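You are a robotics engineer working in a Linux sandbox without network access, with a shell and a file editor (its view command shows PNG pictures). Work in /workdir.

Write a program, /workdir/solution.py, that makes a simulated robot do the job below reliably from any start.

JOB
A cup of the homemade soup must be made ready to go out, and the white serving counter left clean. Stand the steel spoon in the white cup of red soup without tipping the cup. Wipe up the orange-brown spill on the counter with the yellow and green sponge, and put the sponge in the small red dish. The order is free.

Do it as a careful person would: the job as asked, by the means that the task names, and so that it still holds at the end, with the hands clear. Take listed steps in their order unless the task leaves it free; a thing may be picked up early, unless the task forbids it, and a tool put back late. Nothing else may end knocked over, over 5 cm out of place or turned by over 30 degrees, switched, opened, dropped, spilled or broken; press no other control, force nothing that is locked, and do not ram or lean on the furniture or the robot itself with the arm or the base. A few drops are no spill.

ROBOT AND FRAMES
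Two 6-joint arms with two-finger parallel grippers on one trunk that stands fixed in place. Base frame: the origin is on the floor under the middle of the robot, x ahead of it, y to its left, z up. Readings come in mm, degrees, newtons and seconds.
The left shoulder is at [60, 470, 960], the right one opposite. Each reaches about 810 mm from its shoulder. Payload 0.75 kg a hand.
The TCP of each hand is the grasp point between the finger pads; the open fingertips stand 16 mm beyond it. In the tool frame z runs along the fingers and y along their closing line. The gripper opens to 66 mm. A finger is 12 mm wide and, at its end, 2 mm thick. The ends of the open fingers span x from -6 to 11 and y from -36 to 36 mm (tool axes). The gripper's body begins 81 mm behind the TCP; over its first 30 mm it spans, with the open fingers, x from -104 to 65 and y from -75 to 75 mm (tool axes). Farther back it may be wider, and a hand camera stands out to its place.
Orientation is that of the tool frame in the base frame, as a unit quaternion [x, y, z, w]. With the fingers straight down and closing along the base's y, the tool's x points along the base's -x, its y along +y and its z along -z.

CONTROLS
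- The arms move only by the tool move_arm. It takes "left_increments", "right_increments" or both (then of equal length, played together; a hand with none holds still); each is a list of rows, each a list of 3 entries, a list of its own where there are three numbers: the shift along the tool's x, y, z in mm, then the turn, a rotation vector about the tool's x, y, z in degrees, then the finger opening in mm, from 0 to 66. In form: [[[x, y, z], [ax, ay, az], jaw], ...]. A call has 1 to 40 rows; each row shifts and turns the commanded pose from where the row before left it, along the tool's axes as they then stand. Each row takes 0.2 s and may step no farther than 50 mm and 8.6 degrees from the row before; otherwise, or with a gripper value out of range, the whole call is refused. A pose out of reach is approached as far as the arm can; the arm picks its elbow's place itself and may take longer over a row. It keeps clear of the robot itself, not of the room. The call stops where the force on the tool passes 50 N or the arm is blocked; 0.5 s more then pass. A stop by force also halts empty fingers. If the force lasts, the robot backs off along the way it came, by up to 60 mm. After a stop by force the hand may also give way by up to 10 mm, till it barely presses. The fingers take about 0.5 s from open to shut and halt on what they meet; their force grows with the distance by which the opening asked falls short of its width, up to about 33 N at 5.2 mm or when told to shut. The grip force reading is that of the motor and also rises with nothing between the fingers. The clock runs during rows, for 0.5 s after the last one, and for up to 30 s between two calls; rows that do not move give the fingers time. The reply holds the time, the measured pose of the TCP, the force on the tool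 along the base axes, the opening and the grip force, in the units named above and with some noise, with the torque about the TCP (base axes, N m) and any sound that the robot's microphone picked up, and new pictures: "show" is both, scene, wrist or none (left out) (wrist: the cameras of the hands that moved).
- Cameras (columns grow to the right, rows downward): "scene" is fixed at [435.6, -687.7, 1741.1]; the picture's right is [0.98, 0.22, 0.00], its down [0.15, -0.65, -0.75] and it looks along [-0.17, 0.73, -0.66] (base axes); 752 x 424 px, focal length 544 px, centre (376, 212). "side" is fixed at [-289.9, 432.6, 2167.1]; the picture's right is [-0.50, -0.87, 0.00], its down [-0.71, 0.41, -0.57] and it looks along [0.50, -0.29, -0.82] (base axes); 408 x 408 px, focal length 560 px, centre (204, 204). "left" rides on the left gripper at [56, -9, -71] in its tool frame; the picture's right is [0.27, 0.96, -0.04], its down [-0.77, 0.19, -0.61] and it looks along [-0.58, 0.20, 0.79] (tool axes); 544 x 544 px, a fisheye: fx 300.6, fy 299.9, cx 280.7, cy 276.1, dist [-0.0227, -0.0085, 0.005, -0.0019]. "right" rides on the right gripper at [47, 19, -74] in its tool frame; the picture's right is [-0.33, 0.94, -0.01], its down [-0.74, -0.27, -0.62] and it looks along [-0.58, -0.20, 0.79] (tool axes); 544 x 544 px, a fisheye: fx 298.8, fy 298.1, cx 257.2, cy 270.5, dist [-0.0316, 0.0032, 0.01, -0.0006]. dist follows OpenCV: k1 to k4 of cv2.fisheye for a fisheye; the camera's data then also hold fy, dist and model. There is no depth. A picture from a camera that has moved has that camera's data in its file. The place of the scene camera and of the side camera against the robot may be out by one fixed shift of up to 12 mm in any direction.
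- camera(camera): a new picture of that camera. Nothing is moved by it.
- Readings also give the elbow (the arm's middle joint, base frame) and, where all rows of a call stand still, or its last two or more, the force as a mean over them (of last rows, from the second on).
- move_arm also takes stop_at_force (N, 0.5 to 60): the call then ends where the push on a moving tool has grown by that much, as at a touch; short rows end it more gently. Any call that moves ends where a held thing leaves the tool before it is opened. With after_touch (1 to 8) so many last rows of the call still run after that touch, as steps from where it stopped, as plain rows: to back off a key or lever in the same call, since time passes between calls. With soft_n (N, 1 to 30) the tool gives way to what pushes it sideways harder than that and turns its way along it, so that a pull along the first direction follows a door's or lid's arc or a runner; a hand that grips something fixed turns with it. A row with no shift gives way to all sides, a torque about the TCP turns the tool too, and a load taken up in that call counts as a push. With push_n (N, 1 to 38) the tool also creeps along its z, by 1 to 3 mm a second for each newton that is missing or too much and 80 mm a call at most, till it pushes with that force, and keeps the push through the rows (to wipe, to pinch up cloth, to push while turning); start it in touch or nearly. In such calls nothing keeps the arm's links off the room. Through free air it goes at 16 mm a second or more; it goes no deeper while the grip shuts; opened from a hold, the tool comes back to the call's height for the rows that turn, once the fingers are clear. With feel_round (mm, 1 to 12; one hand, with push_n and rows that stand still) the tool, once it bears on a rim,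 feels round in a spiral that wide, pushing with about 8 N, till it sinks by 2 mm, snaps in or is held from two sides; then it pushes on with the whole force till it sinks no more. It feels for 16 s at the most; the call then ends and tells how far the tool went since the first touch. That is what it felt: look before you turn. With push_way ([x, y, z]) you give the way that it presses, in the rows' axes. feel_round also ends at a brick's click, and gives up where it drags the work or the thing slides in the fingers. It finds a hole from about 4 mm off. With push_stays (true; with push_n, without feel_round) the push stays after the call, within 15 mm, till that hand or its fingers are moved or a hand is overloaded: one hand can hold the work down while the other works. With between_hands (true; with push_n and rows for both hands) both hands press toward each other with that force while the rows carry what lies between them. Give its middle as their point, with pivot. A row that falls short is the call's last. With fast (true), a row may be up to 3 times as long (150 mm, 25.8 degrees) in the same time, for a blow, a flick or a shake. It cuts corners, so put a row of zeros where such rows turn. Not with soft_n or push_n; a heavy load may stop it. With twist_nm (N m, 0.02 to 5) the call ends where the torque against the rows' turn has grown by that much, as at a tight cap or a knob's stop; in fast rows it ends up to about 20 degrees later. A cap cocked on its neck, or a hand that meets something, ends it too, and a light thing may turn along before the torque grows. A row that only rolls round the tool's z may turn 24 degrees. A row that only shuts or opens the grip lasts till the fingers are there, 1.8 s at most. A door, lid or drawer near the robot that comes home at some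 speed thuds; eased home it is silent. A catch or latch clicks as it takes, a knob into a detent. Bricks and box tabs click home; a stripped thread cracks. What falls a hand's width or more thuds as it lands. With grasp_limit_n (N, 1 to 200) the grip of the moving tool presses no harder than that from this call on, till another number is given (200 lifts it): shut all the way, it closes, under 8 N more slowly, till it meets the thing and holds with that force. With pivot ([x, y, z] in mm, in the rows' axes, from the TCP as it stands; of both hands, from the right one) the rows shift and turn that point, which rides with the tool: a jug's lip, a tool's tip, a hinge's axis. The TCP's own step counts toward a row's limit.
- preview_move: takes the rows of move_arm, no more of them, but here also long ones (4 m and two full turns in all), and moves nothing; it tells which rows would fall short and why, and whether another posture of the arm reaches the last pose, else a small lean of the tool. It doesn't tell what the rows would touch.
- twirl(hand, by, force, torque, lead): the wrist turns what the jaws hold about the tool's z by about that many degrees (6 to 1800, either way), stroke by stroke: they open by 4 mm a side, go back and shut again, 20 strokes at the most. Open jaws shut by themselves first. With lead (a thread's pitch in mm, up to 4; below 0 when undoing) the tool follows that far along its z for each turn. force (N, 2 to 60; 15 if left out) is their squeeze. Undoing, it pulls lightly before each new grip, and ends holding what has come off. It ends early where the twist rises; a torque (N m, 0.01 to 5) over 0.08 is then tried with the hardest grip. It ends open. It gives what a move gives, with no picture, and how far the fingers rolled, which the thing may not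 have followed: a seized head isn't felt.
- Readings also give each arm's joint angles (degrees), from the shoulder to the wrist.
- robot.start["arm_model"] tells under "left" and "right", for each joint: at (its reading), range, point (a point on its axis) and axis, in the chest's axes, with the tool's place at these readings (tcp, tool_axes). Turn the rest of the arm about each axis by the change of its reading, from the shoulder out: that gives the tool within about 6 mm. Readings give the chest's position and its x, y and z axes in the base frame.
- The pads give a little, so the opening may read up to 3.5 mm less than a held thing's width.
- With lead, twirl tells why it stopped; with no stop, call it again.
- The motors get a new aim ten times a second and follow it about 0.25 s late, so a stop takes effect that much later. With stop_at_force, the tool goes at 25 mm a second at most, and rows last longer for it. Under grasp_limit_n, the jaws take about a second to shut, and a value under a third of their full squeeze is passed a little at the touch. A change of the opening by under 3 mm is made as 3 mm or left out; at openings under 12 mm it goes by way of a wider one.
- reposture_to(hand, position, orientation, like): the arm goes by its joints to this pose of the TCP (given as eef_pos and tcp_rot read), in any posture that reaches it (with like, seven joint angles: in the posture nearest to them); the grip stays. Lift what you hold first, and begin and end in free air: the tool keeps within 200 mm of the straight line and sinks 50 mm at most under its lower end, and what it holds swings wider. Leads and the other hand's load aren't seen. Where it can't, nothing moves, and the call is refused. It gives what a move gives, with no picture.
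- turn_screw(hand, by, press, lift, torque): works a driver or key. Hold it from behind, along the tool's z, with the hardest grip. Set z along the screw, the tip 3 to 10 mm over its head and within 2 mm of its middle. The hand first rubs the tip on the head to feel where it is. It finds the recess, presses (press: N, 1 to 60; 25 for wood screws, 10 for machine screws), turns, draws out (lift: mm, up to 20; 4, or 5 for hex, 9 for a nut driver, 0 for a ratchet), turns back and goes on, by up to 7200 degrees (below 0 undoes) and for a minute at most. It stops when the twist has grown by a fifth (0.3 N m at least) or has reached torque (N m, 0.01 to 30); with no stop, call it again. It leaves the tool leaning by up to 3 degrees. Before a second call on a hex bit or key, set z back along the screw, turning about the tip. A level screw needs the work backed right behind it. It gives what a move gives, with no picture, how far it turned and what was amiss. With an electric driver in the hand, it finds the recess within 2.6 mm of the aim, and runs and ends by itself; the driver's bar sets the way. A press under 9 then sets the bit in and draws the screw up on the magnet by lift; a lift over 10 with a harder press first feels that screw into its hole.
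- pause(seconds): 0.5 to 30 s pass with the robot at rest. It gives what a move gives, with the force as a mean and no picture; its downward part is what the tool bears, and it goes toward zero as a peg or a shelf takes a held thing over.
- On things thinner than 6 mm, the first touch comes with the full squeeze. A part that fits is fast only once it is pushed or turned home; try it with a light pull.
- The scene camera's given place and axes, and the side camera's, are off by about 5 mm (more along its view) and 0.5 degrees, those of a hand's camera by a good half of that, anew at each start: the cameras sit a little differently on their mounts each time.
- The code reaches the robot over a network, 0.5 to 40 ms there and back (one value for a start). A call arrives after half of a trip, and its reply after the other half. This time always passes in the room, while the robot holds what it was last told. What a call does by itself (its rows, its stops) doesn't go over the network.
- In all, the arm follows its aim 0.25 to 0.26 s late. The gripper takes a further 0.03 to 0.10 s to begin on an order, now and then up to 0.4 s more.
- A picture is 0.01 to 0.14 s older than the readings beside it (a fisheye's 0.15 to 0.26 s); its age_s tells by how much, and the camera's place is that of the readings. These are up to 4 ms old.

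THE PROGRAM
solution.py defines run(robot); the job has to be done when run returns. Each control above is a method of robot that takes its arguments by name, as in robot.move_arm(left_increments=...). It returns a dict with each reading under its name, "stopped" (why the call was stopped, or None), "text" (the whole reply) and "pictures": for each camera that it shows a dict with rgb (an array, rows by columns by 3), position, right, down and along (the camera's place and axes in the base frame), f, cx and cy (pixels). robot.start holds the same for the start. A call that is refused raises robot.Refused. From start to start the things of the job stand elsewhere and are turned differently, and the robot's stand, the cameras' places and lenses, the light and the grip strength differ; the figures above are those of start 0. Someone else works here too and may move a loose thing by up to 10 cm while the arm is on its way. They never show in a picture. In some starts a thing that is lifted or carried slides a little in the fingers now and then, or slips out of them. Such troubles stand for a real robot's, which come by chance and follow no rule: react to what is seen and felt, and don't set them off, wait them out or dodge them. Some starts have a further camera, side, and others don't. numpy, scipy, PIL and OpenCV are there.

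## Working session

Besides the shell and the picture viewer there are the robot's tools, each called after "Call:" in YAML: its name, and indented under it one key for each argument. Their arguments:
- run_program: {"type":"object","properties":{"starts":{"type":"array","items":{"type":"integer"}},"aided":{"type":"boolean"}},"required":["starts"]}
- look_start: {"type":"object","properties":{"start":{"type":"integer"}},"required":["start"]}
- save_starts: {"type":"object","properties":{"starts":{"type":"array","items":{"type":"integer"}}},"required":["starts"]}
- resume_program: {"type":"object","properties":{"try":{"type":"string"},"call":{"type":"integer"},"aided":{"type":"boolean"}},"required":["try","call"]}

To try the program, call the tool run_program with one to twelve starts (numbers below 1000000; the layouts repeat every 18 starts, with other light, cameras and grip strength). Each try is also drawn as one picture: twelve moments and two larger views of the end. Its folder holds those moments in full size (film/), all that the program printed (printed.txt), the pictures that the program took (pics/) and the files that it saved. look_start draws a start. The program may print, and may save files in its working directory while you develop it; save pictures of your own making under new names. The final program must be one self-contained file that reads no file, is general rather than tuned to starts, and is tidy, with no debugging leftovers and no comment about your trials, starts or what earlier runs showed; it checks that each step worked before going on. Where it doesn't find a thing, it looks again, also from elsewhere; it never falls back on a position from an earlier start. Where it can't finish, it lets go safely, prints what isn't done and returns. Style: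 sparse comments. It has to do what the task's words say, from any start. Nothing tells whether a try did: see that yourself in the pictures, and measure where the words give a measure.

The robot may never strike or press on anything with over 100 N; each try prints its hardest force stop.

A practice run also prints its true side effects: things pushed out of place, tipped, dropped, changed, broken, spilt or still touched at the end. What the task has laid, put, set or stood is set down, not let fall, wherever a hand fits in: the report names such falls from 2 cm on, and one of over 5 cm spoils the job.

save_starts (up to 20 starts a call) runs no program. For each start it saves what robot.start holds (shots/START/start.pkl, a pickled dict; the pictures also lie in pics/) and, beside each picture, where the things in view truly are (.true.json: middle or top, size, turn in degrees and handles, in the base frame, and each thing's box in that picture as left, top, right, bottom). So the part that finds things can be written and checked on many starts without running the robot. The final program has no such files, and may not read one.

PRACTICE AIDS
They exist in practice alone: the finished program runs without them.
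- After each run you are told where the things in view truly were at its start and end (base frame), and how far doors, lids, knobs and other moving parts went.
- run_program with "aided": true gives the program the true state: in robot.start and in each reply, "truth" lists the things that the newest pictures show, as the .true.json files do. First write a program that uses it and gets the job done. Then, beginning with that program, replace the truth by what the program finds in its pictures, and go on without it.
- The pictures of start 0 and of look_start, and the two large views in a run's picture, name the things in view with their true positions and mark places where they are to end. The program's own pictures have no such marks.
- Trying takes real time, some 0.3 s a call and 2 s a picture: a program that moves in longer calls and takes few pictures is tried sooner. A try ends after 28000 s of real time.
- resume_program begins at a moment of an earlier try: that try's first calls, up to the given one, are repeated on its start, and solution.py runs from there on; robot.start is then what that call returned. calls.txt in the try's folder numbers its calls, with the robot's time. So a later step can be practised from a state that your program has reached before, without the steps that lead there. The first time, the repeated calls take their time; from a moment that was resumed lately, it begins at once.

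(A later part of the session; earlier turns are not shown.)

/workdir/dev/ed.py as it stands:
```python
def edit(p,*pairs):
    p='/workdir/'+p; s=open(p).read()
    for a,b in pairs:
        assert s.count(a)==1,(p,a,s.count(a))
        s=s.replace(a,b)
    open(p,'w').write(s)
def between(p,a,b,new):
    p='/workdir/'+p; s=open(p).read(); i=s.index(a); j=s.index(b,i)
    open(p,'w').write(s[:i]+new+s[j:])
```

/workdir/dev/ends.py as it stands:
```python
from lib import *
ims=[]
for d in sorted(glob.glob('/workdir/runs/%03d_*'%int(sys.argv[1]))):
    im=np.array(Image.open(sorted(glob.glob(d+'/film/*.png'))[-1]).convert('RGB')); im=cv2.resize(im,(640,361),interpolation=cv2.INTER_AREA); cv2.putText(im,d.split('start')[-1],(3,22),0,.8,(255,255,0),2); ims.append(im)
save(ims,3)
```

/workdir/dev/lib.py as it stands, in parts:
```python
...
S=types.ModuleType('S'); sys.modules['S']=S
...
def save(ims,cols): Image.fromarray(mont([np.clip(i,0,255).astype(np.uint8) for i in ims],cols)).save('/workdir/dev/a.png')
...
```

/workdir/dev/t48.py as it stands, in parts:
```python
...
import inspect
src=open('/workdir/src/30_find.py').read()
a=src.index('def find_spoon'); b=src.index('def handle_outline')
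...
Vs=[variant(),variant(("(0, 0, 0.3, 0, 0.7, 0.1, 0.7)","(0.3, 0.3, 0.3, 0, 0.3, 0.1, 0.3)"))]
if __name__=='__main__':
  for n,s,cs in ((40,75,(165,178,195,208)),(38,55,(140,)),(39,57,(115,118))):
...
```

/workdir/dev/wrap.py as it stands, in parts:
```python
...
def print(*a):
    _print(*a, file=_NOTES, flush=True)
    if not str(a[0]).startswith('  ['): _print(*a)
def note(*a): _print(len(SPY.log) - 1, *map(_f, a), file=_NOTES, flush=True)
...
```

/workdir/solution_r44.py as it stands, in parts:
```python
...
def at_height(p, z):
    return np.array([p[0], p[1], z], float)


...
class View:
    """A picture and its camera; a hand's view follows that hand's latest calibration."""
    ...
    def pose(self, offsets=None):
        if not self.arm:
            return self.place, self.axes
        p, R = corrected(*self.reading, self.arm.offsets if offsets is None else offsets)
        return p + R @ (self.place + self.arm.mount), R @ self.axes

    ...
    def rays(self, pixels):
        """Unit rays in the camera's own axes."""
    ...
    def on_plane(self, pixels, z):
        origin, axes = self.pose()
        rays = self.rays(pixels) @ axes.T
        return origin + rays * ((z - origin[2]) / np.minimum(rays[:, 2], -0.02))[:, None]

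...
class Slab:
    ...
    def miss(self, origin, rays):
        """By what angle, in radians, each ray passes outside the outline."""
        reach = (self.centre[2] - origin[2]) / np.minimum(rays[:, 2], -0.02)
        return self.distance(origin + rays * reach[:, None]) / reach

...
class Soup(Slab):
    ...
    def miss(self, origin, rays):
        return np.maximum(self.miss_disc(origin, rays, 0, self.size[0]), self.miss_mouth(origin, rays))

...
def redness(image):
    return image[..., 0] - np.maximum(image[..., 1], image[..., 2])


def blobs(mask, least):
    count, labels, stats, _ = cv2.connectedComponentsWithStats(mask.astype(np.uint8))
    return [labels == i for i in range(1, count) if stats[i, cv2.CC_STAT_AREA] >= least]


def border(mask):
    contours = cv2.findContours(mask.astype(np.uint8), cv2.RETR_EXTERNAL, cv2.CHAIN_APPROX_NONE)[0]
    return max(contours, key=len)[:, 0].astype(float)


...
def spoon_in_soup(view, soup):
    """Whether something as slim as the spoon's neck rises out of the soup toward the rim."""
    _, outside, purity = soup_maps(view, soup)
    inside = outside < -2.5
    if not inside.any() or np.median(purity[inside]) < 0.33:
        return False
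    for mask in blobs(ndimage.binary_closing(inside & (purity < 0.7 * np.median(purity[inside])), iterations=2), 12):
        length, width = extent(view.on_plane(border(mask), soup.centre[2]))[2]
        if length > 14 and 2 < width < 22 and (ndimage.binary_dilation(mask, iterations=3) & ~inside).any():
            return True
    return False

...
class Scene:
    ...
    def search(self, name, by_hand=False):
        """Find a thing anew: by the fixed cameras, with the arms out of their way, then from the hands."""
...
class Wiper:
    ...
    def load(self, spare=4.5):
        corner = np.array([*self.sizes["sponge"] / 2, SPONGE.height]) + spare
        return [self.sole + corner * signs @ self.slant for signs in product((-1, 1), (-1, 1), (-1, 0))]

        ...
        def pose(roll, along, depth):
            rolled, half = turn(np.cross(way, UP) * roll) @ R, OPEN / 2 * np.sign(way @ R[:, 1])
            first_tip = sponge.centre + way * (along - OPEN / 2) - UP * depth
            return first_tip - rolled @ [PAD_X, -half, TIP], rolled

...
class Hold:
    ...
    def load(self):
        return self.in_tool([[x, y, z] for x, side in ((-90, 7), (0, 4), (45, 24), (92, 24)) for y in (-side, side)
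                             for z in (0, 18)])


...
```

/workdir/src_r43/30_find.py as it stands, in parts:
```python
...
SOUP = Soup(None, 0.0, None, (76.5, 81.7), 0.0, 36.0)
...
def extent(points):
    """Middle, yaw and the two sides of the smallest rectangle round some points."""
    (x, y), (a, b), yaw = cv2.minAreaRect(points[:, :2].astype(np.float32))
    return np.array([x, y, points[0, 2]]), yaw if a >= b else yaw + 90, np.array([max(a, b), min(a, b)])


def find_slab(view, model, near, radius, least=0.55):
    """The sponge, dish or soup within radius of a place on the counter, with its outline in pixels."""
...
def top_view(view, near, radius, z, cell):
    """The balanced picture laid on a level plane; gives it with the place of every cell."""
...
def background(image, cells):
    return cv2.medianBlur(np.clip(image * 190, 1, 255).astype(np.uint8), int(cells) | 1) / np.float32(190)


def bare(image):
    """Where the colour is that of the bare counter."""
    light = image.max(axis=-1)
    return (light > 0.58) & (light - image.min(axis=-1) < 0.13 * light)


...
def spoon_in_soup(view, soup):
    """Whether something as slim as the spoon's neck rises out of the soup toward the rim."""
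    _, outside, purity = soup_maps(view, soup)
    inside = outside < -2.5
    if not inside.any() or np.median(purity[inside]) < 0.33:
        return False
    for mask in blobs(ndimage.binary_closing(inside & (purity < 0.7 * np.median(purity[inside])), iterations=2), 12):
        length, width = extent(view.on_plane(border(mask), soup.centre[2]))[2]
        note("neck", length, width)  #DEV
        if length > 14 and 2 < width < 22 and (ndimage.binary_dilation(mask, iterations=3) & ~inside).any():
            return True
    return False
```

View /workdir/dev/a.png

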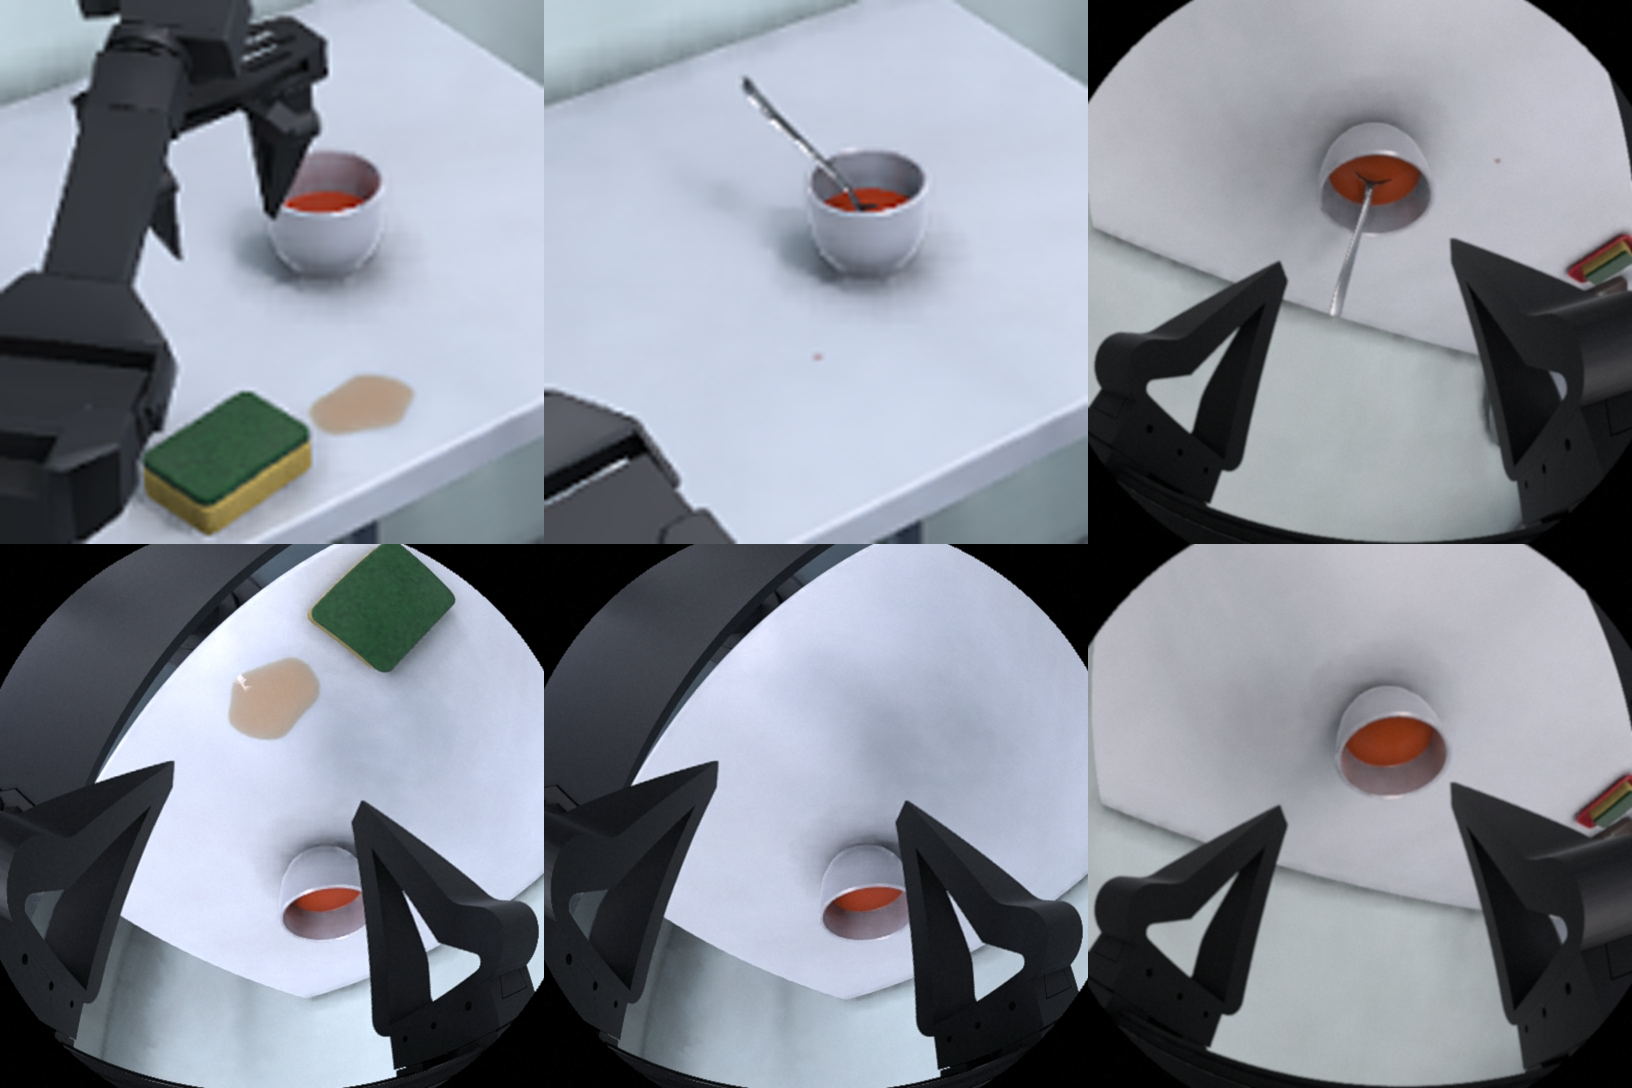

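```bash
cd /workdir/dev && cat > t55.py <<'E'
from lib import *
import json,re
from multiprocessing import Pool
cv2.setNumThreads(1)
CUP={0:(502,-61,956),1:(438,-44,985),2:(500,-113,941),3:(464,52,987),4:(448,565,958),5:(450,-120,933),6:(563,-89,936),7:(495,-12,925),8:(460,-6,972),9:(612,-38,975),10:(496,32,935),11:(507,-123,953),12:(569,-188,980),13:(562,-87,969),14:(577,-154,949),15:(517,13,929),16:(577,-71,972),17:(529,-84,940)}
def pic(f):
    d=json.load(open(f[:-3]+'json')); d['rgb']=np.array(Image.open(f).convert('RGB')); return View(d)
def soup_of(v,s):
    c=np.array(CUP[s%18],float)-[0,0,5]; r=find_slab(v,SOUP,c,160,.45)
    if not r: return None
    o,A=v.pose(); rays=v.rays(r[1])@A.T; g=replace(r[0],size=np.array(SOUP.usual))
    x=least_squares(lambda x:replace(g,centre=x).miss(o,rays)*300,g.centre,loss='soft_l1').x
    return replace(g,centre=x)
def one(f):
    s=int(re.search(r'start(\d+)',f)[1]); v=pic(f); soup=soup_of(v,s); N=[]
    if soup is None: return f,None,N,[]
    S.note=lambda *a:N.append(tuple(round(float(x)) for x in a[1:]))
    ok=spoon_in_soup(v,soup)
    im,pl=top_view(v,at_height(soup.centre,soup.counter),260,soup.counter,1.0)
    m=(redness(im)-redness(background(im,21))>.06)&bare(background(im,21))
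    dr=[int(b.sum()) for b in blobs(m,5) if b.sum()<400 and bare(im)[ndimage.binary_dilation(b,iterations=10)&~ndimage.binary_dilation(b,iterations=4)].mean()>.97]
    return f,ok,N,dr
if __name__=='__main__':
    F=[]
    for d in sorted(glob.glob('/workdir/runs/*_start*')):
        if int(d.split('/')[-1][:3]) in map(int,sys.argv[1:]): F.append(sorted(glob.glob(d+'/pics/*[tt].png'))[-1])
    if '45' in sys.argv: F+=['/workdir/runs/045_start40017/pics/%d_left.png'%i for i in (179,182,185,204,207,211,279,282,286,291,294,297)]
    R=Pool(2).map(one,F)
    print('; '.join('%s %s %s%s'%(re.sub(r'.*runs/0(\d+)_start(\d+)/pics/(\d+).*',r'\1/\2:\3',f),'Y' if ok else ok,N,' DROPS %s'%dr if dr else '') for f,ok,N,dr in R))
E
python3 - <<'E'
from ed import *
edit('src/30_find.py',
('''        length, width = extent(view.on_plane(border(mask), soup.centre[2]))[2]
        note("neck", length, width)  #DEV
        if length > 14 and 2 < width < 22 and (ndimage.binary_dilation(mask, iterations=3) & ~inside).any():
            return True
''','''        crossing = mask & ndimage.binary_dilation(~inside, iterations=3)
        if crossing.any():
            (length, width), (neck, _) = (extent(view.on_plane(np.argwhere(part)[:, ::-1], soup.centre[2]))[2]
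                                          for part in (mask, crossing))
            note("neck", length, width, neck)  #DEV
            if length > 14 and 2 < width < 45 and min(width, neck) < 22:
                return True
'''),
('''"""Whether something as slim as the spoon's neck rises out of the soup toward the rim."""''','''"""Whether the spoon's slim neck rises out of the soup toward the rim; part of its bowl may show too."""'''))
E
python3 t55.py 39 42 43 44 45
```

```text
39/45:218 Y [(30, 12, 30)]; 39/50:237 Y [(31, 12, 7)]; 39/54:198 Y [(25, 13, 7)] DROPS [76, 15, 103]; 39/55:290 Y [(27, 9, 8)]; 39/56:204 Y [(25, 9, 7)] DROPS [6, 6, 11, 59]; 39/57:223 Y [(34, 19, 7)] DROPS [21]; 39/58:190 Y [(27, 14, 9)]; 39/59:206 Y [(26, 15, 15)]; 39/60:206 Y [(45, 11, 46)]; 39/61:213 Y [(25, 10, 7)] DROPS [9]; 39/62:205 Y [(26, 3, 26)] DROPS [20]; 39/63:210 Y [(30, 12, 30)]; 42/69:227 Y [(25, 9, 7)]; 42/72:205 Y [(26, 11, 7)] DROPS [14, 122]; 42/73:209 Y [(28, 11, 8)]; 42/74:210 Y [(26, 10, 8)]; 42/75:200 Y [(24, 9, 8)]; 42/78:209 Y [(26, 9, 7)]; 42/79:218 Y [(25, 11, 7)]; 42/81:212 Y [(32, 13, 32)]; 42/82:230 Y [(37, 12, 7)]; 42/83:207 Y [(35, 13, 7)]; 42/84:284 Y [(28, 11, 8)] DROPS [24]; 42/85:215 Y [(42, 14, 7)]; 43/69:216 Y [(25, 9, 7)]; 43/86:218 Y [(43, 12, 6)]; 43/87:206 Y [(33, 11, 6)] DROPS [19]; 43/88:208 Y [(40, 12, 40)]; 43/89:202 Y [(27, 10, 7)]; 43/90:209 Y [(27, 12, 8)]; 43/91:207 Y [(25, 10, 8)]; 43/92:253 Y [(25, 10, 7)]; 43/93:219 Y [(28, 11, 7)] DROPS [188, 7, 12, 17, 8]; 43/94:193 Y [(28, 17, 9)]; 43/95:204 Y [(32, 13, 8)]; 43/98:219 Y [(25, 12, 7)]; 44/100:211 Y [(41, 10, 41)]; 44/101:199 Y [(26, 10, 8)] DROPS [15, 72]; 44/102:322 Y [(26, 10, 7)]; 44/103:266 Y [(24, 10, 7)]; 44/104:202 Y [(43, 12, 7)]; 44/105:217 Y [(25, 13, 6)]; 44/106:207 Y [(41, 12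, 41)]; 44/107:221 Y [(27, 15, 7)]; 44/108:201 Y [(39, 13, 7)] DROPS [40]; 44/109:195 Y [(39, 14, 7)]; 44/111:202 Y [(27, 10, 7)] DROPS [8, 98]; 44/112:187 Y [(27, 17, 9)]; 45/110:202 Y [(27, 17, 7)] DROPS [5, 14, 7]; 45/113:362 Y [(35, 13, 35)] DROPS [213, 8]; 45/114:197 Y [(33, 11, 7)]; 45/115:211 Y [(27, 10, 8)]; 45/116:237 Y [(24, 9, 8)] DROPS [20]; 45/117:209 Y [(34, 12, 34)]; 45/123456:196 Y [(25, 8, 7)] DROPS [30, 5, 7]; 45/31415:226 Y [(28, 11, 8)] DROPS [19]; 45/40017:316 Y [(37, 16, 10)]; 45/5003:209 Y [(24, 9, 7)]; 45/777770:203 Y [(22, 2, 22)]; 45/900001:205 Y [(41, 13, 7)]; 45/40017:179 False []; 45/40017:182 False []; 45/40017:185 False []; 45/40017:204 False []; 45/40017:207 False []; 45/40017:211 False []; 45/40017:279 False [(59, 37, 52)]; 45/40017:282 Y [(59, 34, 11)] DROPS [14]; 45/40017:286 Y [(60, 36, 8)]; 45/40017:291 False [(59, 38, 53)]; 45/40017:294 Y [(58, 34, 11)] DROPS [8]; 45/40017:297 False [(60, 36, 52)]
```

```bash
cd /workdir/dev && python3 - <<'E'
from lib import *
ims=[]
for n,s in ((39,54),(39,56),(42,72),(43,93),(44,101),(44,108),(44,111),(45,110),(45,113),(45,123456),(45,31415),(43,87)):
    f=sorted(glob.glob('/workdir/runs/%03d_start%d/pics/*t.png'%(n,s)))[-1]
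    im=np.array(Image.open(f).convert('RGB'))[:380].copy(); cv2.putText(im,'%d/%d'%(n,s),(3,18),0,.6,(255,255,0),2); ims.append(im)
save(ims,3)
E
```

```text
(no output)
```

View /workdir/dev/a.png

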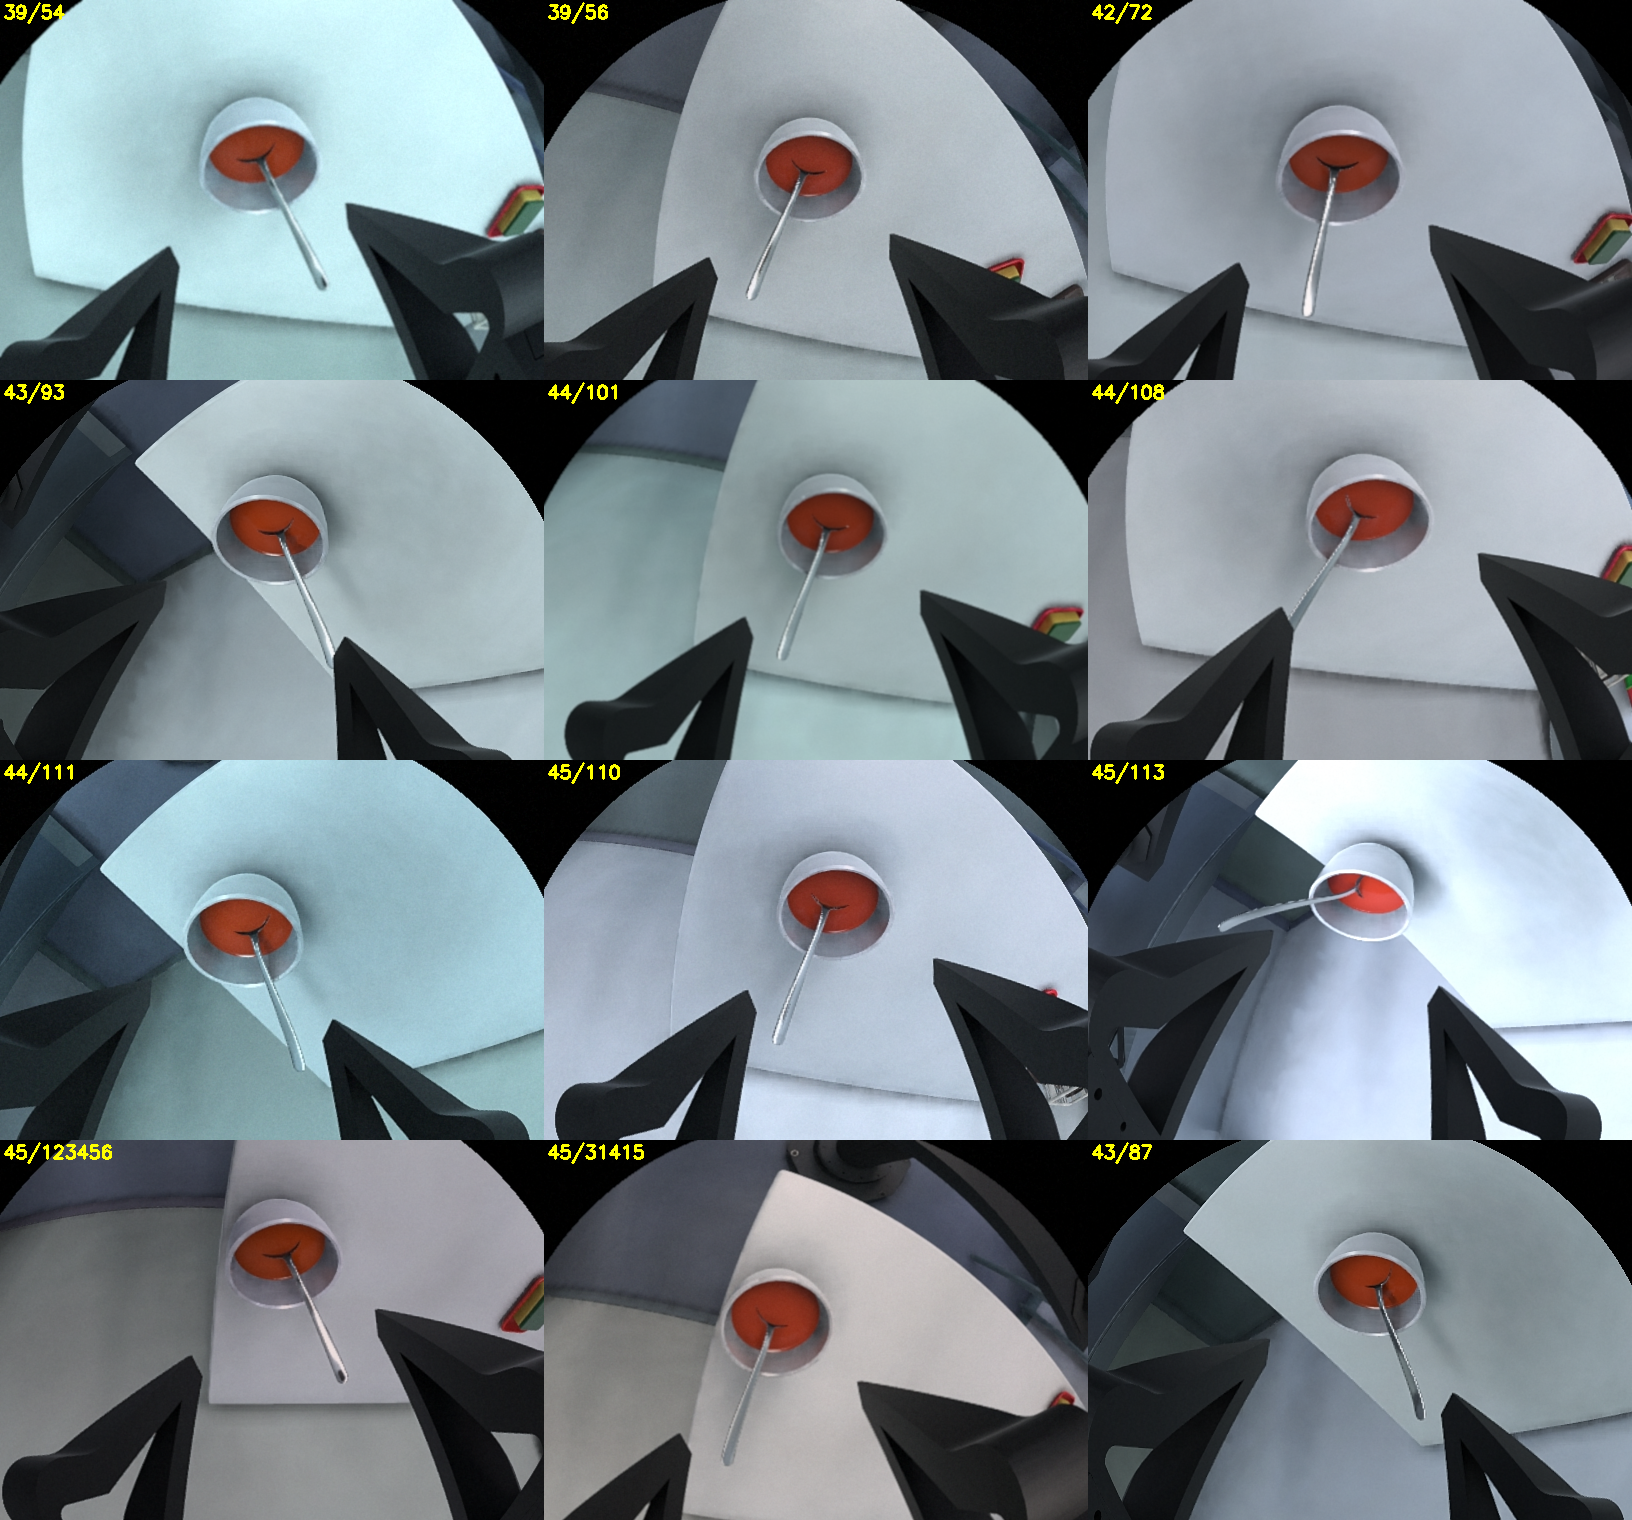

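```bash
cd /workdir/dev && python3 - <<'E'
from ed import *
between('src/30_find.py','        crossing = mask','    return False\n' ,'''        length, width = extent(view.on_plane(border(mask), soup.centre[2]))[2]
        note("neck", length, width)  #DEV
        if length > 14 and 2 < width < max(22, 0.7 * length) and (ndimage.binary_dilation(mask, iterations=3) & ~inside).any():
            return True
''')
edit('src/30_find.py',('''        if length > 14 and 2 < width < max(22, 0.7 * length) and (ndimage.binary_dilation(mask, iterations=3) & ~inside).any():
''','''        leads_out = (ndimage.binary_dilation(mask, iterations=3) & ~inside).any()
        if leads_out and length > 14 and 2 < width < 42:
'''))
E
tail -15 ../src/30_find.py; python3 t55.py 45 | tr ';' '\n' | tail -12 | cut -d'D' -f1; cd .. && ./build.sh final && diff solution.py solution_r44.py
```

```text
def spoon_in_soup(view, soup):
    """Whether the spoon's slim neck rises out of the soup toward the rim; part of its bowl may show too."""
    _, outside, purity = soup_maps(view, soup)
    inside = outside < -2.5
    if not inside.any() or np.median(purity[inside]) < 0.33:
        return False
    for mask in blobs(ndimage.binary_closing(inside & (purity < 0.7 * np.median(purity[inside])), iterations=2), 12):
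        length, width = extent(view.on_plane(border(mask), soup.centre[2]))[2]
        note("neck", length, width)  #DEV
        leads_out = (ndimage.binary_dilation(mask, iterations=3) & ~inside).any()
        if leads_out and length > 14 and 2 < width < 42:
            return True
    return False
 45/40017:179 False []
 45/40017:182 False []
 45/40017:185 False []
 45/40017:204 False []
 45/40017:207 False []
 45/40017:211 False []
 45/40017:279 Y [(59, 37)]
 45/40017:282 Y [(59, 34)] 
 45/40017:286 Y [(60, 36)]
 45/40017:291 Y [(59, 38)]
 45/40017:294 Y [(58, 34)] 
 45/40017:297 Y [(60, 36)]
712c712
<     """Whether the spoon's slim neck rises out of the soup toward the rim; part of its bowl may show too."""
---
>     """Whether something as slim as the spoon's neck rises out of the soup toward the rim."""
719,720c719
<         leads_out = (ndimage.binary_dilation(mask, iterations=3) & ~inside).any()
<         if leads_out and length > 14 and 2 < width < 42:
---
>         if length > 14 and 2 < width < 22 and (ndimage.binary_dilation(mask, iterations=3) & ~inside).any():
```

Call:
run_program:
  starts: [200,201,202,203,204,205,206,207,208,211,213,214]

```text
start 200: the program ran to its end; ended at 236 s after 176 calls; force stops 0; side effects: none; picture: runs/046_start200/film.png
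truly, at the start (base frame, mm): soup spoon middle [372.0, -99.0, 944.0], turned -84.0 degrees; soup cup top [500.0, -113.0, 941.0], turned -84.0 degrees; sponge middle [386.0, 228.0, 951.0]; sponge dish top [504.0, 324.0, 939.0], turned -27.0 degrees; soup cup middle [500.0, -113.0, 968.0], turned -84.0 degrees; red sponge dish middle [504.0, 324.0, 942.0], turned -27.0 degrees
truly, at the end (base frame, mm): soup spoon middle [541.0, -114.0, 998.0], turned 179.0 degrees; soup cup top [500.0, -113.0, 941.0], turned -84.0 degrees; sponge middle [510.0, 332.0, 955.0]; sponge dish top [508.0, 325.0, 939.0], turned -27.0 degrees; red sponge dish middle [508.0, 325.0, 942.0], turned -27.0 degrees; mug middle [483.0, 721.0, 991.0], turned -29.0 degrees; cup rack middle [514.0, 799.0, 996.0], turned -89.0 degrees; mug middle [563.0, 782.0, 991.0], turned -89.0 degrees
The job is done.

start 201: the program ran to its end; ended at 325 s after 237 calls; force stops 0; side effects: none; picture: runs/046_start201/film.png
truly, at the start (base frame, mm): soup spoon middle [374.0, 129.0, 991.0], turned -90.0 degrees; soup cup top [464.0, 52.0, 987.0], turned -90.0 degrees; sponge middle [358.0, 482.0, 998.0]; sponge dish top [501.0, 578.0, 985.0], turned -81.0 degrees; red sponge dish middle [501.0, 578.0, 988.0], turned -81.0 degrees; soup cup middle [464.0, 52.0, 1016.0], turned -90.0 degrees; far fridge door middle [-51.0, -704.0, 1153.0], turned to 0.0 degrees (shut 0.0, open 110.0)
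truly, at the end (base frame, mm): soup spoon middle [507.0, 57.0, 1048.0], turned -175.0 degrees; soup cup top [464.0, 52.0, 987.0], turned -90.0 degrees; sponge middle [493.0, 575.0, 1002.0]; sponge dish top [500.0, 578.0, 985.0], turned -81.0 degrees; red sponge dish middle [500.0, 578.0, 988.0], turned -81.0 degrees; far fridge door middle [-51.0, -704.0, 1153.0], turned to 0.0 degrees (shut 0.0, open 110.0)
truly, parts that move: far fridge door turns from 0 (shut) to 110 (open) degrees: 0 at the start, 0 to 0 on the way, 0 at the end
Trouble: the spoon is not under the hand
Trouble: the spoon had to be drawn to a better place first
The job is done.

start 202: the program ran to its end; ended at 215 s after 163 calls; force stops 0; side effects: none; picture: runs/046_start202/film.png
truly, at the start (base frame, mm): soup spoon middle [361.0, 464.0, 961.0], turned -56.0 degrees; soup cup top [448.0, 565.0, 958.0], turned -79.0 degrees; sponge middle [197.0, 706.0, 968.0]; sponge dish top [139.0, 837.0, 956.0], turned 116.0 degrees; soup cup middle [448.0, 565.0, 986.0], turned -79.0 degrees; far fridge door middle [642.0, -428.0, 1119.0], turned to 0.0 degrees (shut 0.0, open 110.0); near fridge door middle [229.0, -862.0, 1119.0], turned to 0.0 degrees (shut 0.0, open 110.0); red sponge dish middle [139.0, 837.0, 959.0], turned 116.0 degrees
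truly, at the end (base frame, mm): soup spoon middle [460.0, 524.0, 1017.0], turned 106.0 degrees; soup cup top [448.0, 564.0, 958.0], turned -79.0 degrees; sponge middle [134.0, 829.0, 972.0]; sponge dish top [139.0, 836.0, 956.0], turned 116.0 degrees; soup cup middle [448.0, 564.0, 986.0], turned -79.0 degrees; far fridge door middle [642.0, -428.0, 1119.0], turned to 0.0 degrees (shut 0.0, open 110.0); near fridge door middle [229.0, -862.0, 1119.0], turned to 0.0 degrees (shut 0.0, open 110.0)
truly, parts that move: far fridge door turns from 0 (shut) to 110 (open) degrees: 0 at the start, 0 to 0 on the way, 0 at the end; near fridge door turns from 0 (shut) to 110 (open) degrees: 0 at the start, 0 to 0 on the way, 0 at the end
The job is done.

start 203: the program ran to its end; ended at 281 s after 201 calls; force stops 0; side effects: none; picture: runs/046_start203/film.png
truly, at the start (base frame, mm): soup spoon middle [357.0, 7.0, 936.0], turned -80.0 degrees; soup cup top [450.0, -120.0, 933.0], turned -102.0 degrees; sponge middle [360.0, 316.0, 943.0]; sponge dish top [375.0, 478.0, 931.0], turned 101.0 degrees; red sponge dish middle [375.0, 478.0, 934.0], turned 101.0 degrees; soup cup middle [450.0, -120.0, 961.0], turned -102.0 degrees
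truly, at the end (base frame, mm): soup spoon middle [490.0, -130.0, 991.0], turned 166.0 degrees; soup cup top [451.0, -121.0, 933.0], turned -102.0 degrees; sponge middle [373.0, 476.0, 947.0]; sponge dish top [375.0, 479.0, 931.0], turned 101.0 degrees; red sponge dish middle [375.0, 479.0, 934.0], turned 101.0 degrees; mug middle [447.0, 806.0, 983.0], turned -27.0 degrees; soup cup middle [451.0, -121.0, 961.0], turned -102.0 degrees
Trouble: the spoon is not under the hand
The job is done.

start 204: the program ran to its end; ended at 283 s after 177 calls; force stops 0; side effects: none; picture: runs/046_start204/film.png
truly, at the start (base frame, mm): soup spoon middle [407.0, -62.0, 939.0], turned 86.0 degrees; soup cup top [563.0, -89.0, 936.0], turned -131.0 degrees; sponge middle [437.0, 232.0, 946.0]; sponge dish top [421.0, 379.0, 934.0], turned 173.0 degrees; red sponge dish middle [421.0, 379.0, 937.0], turned 173.0 degrees; soup cup middle [563.0, -89.0, 963.0], turned -131.0 degrees
truly, at the end (base frame, mm): soup spoon middle [583.0, -54.0, 994.0], turned -121.0 degrees; soup cup top [563.0, -89.0, 936.0], turned -131.0 degrees; sponge middle [422.0, 380.0, 950.0]; sponge dish top [421.0, 378.0, 934.0], turned 173.0 degrees; red sponge dish middle [421.0, 378.0, 937.0], turned 173.0 degrees; mug middle [495.0, 693.0, 986.0], turned -33.0 degrees; cup rack middle [531.0, 768.0, 992.0], turned -93.0 degrees; mug middle [579.0, 748.0, 986.0], turned -93.0 degrees
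The job is done.

start 205: the program ran to its end; ended at 215 s after 165 calls; force stops 0; side effects: none; picture: runs/046_start205/film.png
truly, at the start (base frame, mm): soup spoon middle [392.0, -134.0, 928.0], turned -74.0 degrees; sponge middle [357.0, 208.0, 935.0]; sponge dish top [345.0, 329.0, 923.0], turned -92.0 degrees; red sponge dish middle [345.0, 329.0, 926.0], turned -92.0 degrees; soup cup middle [495.0, -12.0, 952.0], turned -89.0 degrees
truly, at the end (base frame, mm): soup spoon middle [505.0, 27.0, 983.0], turned -105.0 degrees; sponge middle [343.0, 329.0, 939.0]; sponge dish top [345.0, 329.0, 923.0], turned -92.0 degrees; red sponge dish middle [345.0, 329.0, 926.0], turned -92.0 degrees; mug middle [413.0, 717.0, 975.0], turned -28.0 degrees; cup rack middle [443.0, 796.0, 981.0], turned -88.0 degrees; mug middle [493.0, 780.0, 975.0], turned -88.0 degrees; mug middle [407.0, 872.0, 975.0], turned 32.0 degrees; brown serving tray middle [432.0, 835.0, 930.0], turned -88.0 degrees
The job is done.

start 206: the program ran to its end; ended at 295 s after 197 calls; force stops 0; side effects: none; picture: runs/046_start206/film.png
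truly, at the start (base frame, mm): soup spoon middle [255.0, -198.0, 975.0], turned -91.0 degrees; soup cup top [460.0, -6.0, 972.0], turned -99.0 degrees; sponge middle [297.0, 200.0, 982.0]; sponge dish top [330.0, 446.0, 970.0], turned -80.0 degrees; soup cup middle [460.0, -6.0, 1000.0], turned -99.0 degrees; red sponge dish middle [330.0, 446.0, 973.0], turned -80.0 degrees
truly, at the end (base frame, mm): soup spoon middle [497.0, 17.0, 1032.0], turned -147.0 degrees; soup cup top [460.0, -6.0, 972.0], turned -99.0 degrees; sponge middle [329.0, 440.0, 986.0]; sponge dish top [330.0, 446.0, 970.0], turned -80.0 degrees; red sponge dish middle [330.0, 446.0, 973.0], turned -80.0 degrees; mug middle [447.0, 709.0, 1024.0], turned -33.0 degrees; cup rack middle [486.0, 788.0, 1030.0], turned -93.0 degrees; mug middle [536.0, 766.0, 1024.0], turned -93.0 degrees
Trouble: the spoon is not under the hand
The job is done.

start 207: the program ran to its end; ended at 240 s after 172 calls; force stops 0; side effects: none; picture: runs/046_start207/film.png
truly, at the start (base frame, mm): soup spoon middle [374.0, -103.0, 978.0], turned -80.0 degrees; sponge middle [367.0, 204.0, 985.0]; sponge dish top [443.0, 344.0, 973.0], turned 171.0 degrees; red sponge dish middle [443.0, 344.0, 976.0], turned 171.0 degrees
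truly, at the end (base frame, mm): soup spoon middle [618.0, -80.0, 1036.0], turned 97.0 degrees; sponge middle [442.0, 343.0, 990.0]; sponge dish top [443.0, 344.0, 973.0], turned 171.0 degrees; red sponge dish middle [443.0, 344.0, 976.0], turned 171.0 degrees; mug middle [431.0, 733.0, 1028.0], turned -24.0 degrees; cup rack middle [458.0, 817.0, 1034.0], turned -84.0 degrees; mug middle [511.0, 804.0, 1028.0], turned -84.0 degrees
The job is done.

start 208: the program ran to its end; ended at 224 s after 168 calls; force stops 0; side effects: none; picture: runs/046_start208/film.png
truly, at the start (base frame, mm): soup spoon middle [329.0, -134.0, 938.0], turned 95.0 degrees; soup cup top [496.0, 32.0, 935.0], turned -73.0 degrees; sponge middle [350.0, 233.0, 945.0]; sponge dish top [409.0, 362.0, 933.0], turned 153.0 degrees; red sponge dish middle [409.0, 362.0, 936.0], turned 153.0 degrees; soup cup middle [496.0, 32.0, 962.0], turned -73.0 degrees
truly, at the end (base frame, mm): soup spoon middle [478.0, 68.0, 993.0], turned -66.0 degrees; soup cup top [496.0, 32.0, 935.0], turned -73.0 degrees; sponge middle [410.0, 362.0, 949.0]; sponge dish top [409.0, 362.0, 933.0], turned 153.0 degrees; red sponge dish middle [409.0, 362.0, 936.0], turned 153.0 degrees; mug middle [482.0, 704.0, 985.0], turned -32.0 degrees; cup rack middle [517.0, 779.0, 990.0], turned -92.0 degrees; mug middle [565.0, 760.0, 985.0], turned -92.0 degrees; mug middle [487.0, 858.0, 985.0], turned 28.0 degrees
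The job is done.

start 211: the program ran to its end; ended at 239 s after 168 calls; force stops 0; side effects: none; picture: runs/046_start211/film.png
truly, at the start (base frame, mm): soup spoon middle [392.0, -75.0, 972.0], turned -95.0 degrees; sponge middle [393.0, 236.0, 979.0]; sponge dish top [436.0, 431.0, 967.0], turned 177.0 degrees; red sponge dish middle [436.0, 431.0, 970.0], turned 177.0 degrees
truly, at the end (base frame, mm): soup spoon middle [596.0, -113.0, 1029.0], turned 144.0 degrees; sponge middle [439.0, 428.0, 983.0]; sponge dish top [437.0, 432.0, 967.0], turned 177.0 degrees; red sponge dish middle [437.0, 432.0, 970.0], turned 177.0 degrees
The job is done.

start 213: the program ran to its end; ended at 262 s after 194 calls; force stops 0; side effects: none; picture: runs/046_start213/film.png
truly, at the start (base frame, mm): soup spoon middle [381.0, 18.0, 932.0], turned -85.0 degrees; soup cup top [517.0, 13.0, 929.0], turned -86.0 degrees; sponge middle [510.0, 331.0, 939.0]; sponge dish top [459.0, 528.0, 927.0], turned -69.0 degrees; red sponge dish middle [459.0, 528.0, 930.0], turned -69.0 degrees; far fridge door middle [11.0, -785.0, 1088.0], turned to 0.0 degrees (shut 0.0, open 110.0); soup cup middle [517.0, 13.0, 957.0], turned -86.0 degrees
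truly, at the end (base frame, mm): soup spoon middle [487.0, -17.0, 988.0], turned 52.0 degrees; soup cup top [517.0, 13.0, 929.0], turned -86.0 degrees; sponge middle [458.0, 528.0, 943.0]; sponge dish top [459.0, 528.0, 927.0], turned -69.0 degrees; red sponge dish middle [459.0, 528.0, 930.0], turned -69.0 degrees; mug middle [462.0, 836.0, 980.0], turned -26.0 degrees; far fridge door middle [11.0, -785.0, 1088.0], turned to 0.0 degrees (shut 0.0, open 110.0)
truly, parts that move: far fridge door turns from 0 (shut) to 110 (open) degrees: 0 at the start, 0 to 0 on the way, 0 at the end
Trouble: the hand does not get to its place
The job is done.

start 214: the program ran to its end; ended at 276 s after 193 calls; force stops 0; side effects: none; picture: runs/046_start214/film.png
truly, at the start (base frame, mm): soup spoon middle [398.0, -213.0, 975.0], turned 162.0 degrees; soup cup top [577.0, -71.0, 972.0], turned 35.0 degrees; sponge middle [330.0, 189.0, 982.0]; sponge dish top [352.0, 396.0, 970.0], turned -144.0 degrees; red sponge dish middle [352.0, 396.0, 973.0], turned -144.0 degrees; soup cup middle [577.0, -71.0, 1000.0], turned 35.0 degrees
truly, at the end (base frame, mm): soup spoon middle [575.0, -28.0, 1032.0], turned -88.0 degrees; soup cup top [577.0, -71.0, 972.0], turned 35.0 degrees; sponge middle [350.0, 393.0, 986.0]; sponge dish top [352.0, 395.0, 970.0], turned -144.0 degrees; red sponge dish middle [352.0, 395.0, 973.0], turned -144.0 degrees; mug middle [431.0, 732.0, 1024.0], turned -27.0 degrees; cup rack middle [461.0, 815.0, 1030.0], turned -87.0 degrees; mug middle [513.0, 799.0, 1024.0], turned -87.0 degrees
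Trouble: the spoon is not under the hand
The job is done.
```

```bash
cd /workdir/dev && python3 ends.py 46 && ls -la a.png && ls /workdir/runs | grep '^046'
```

```text
-rw-r--r-- 1 agent agent 2322219 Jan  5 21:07 a.png
046_start200
046_start201
046_start202
046_start203
046_start204
046_start205
046_start206
046_start207
046_start208
046_start211
046_start213
046_start214
```

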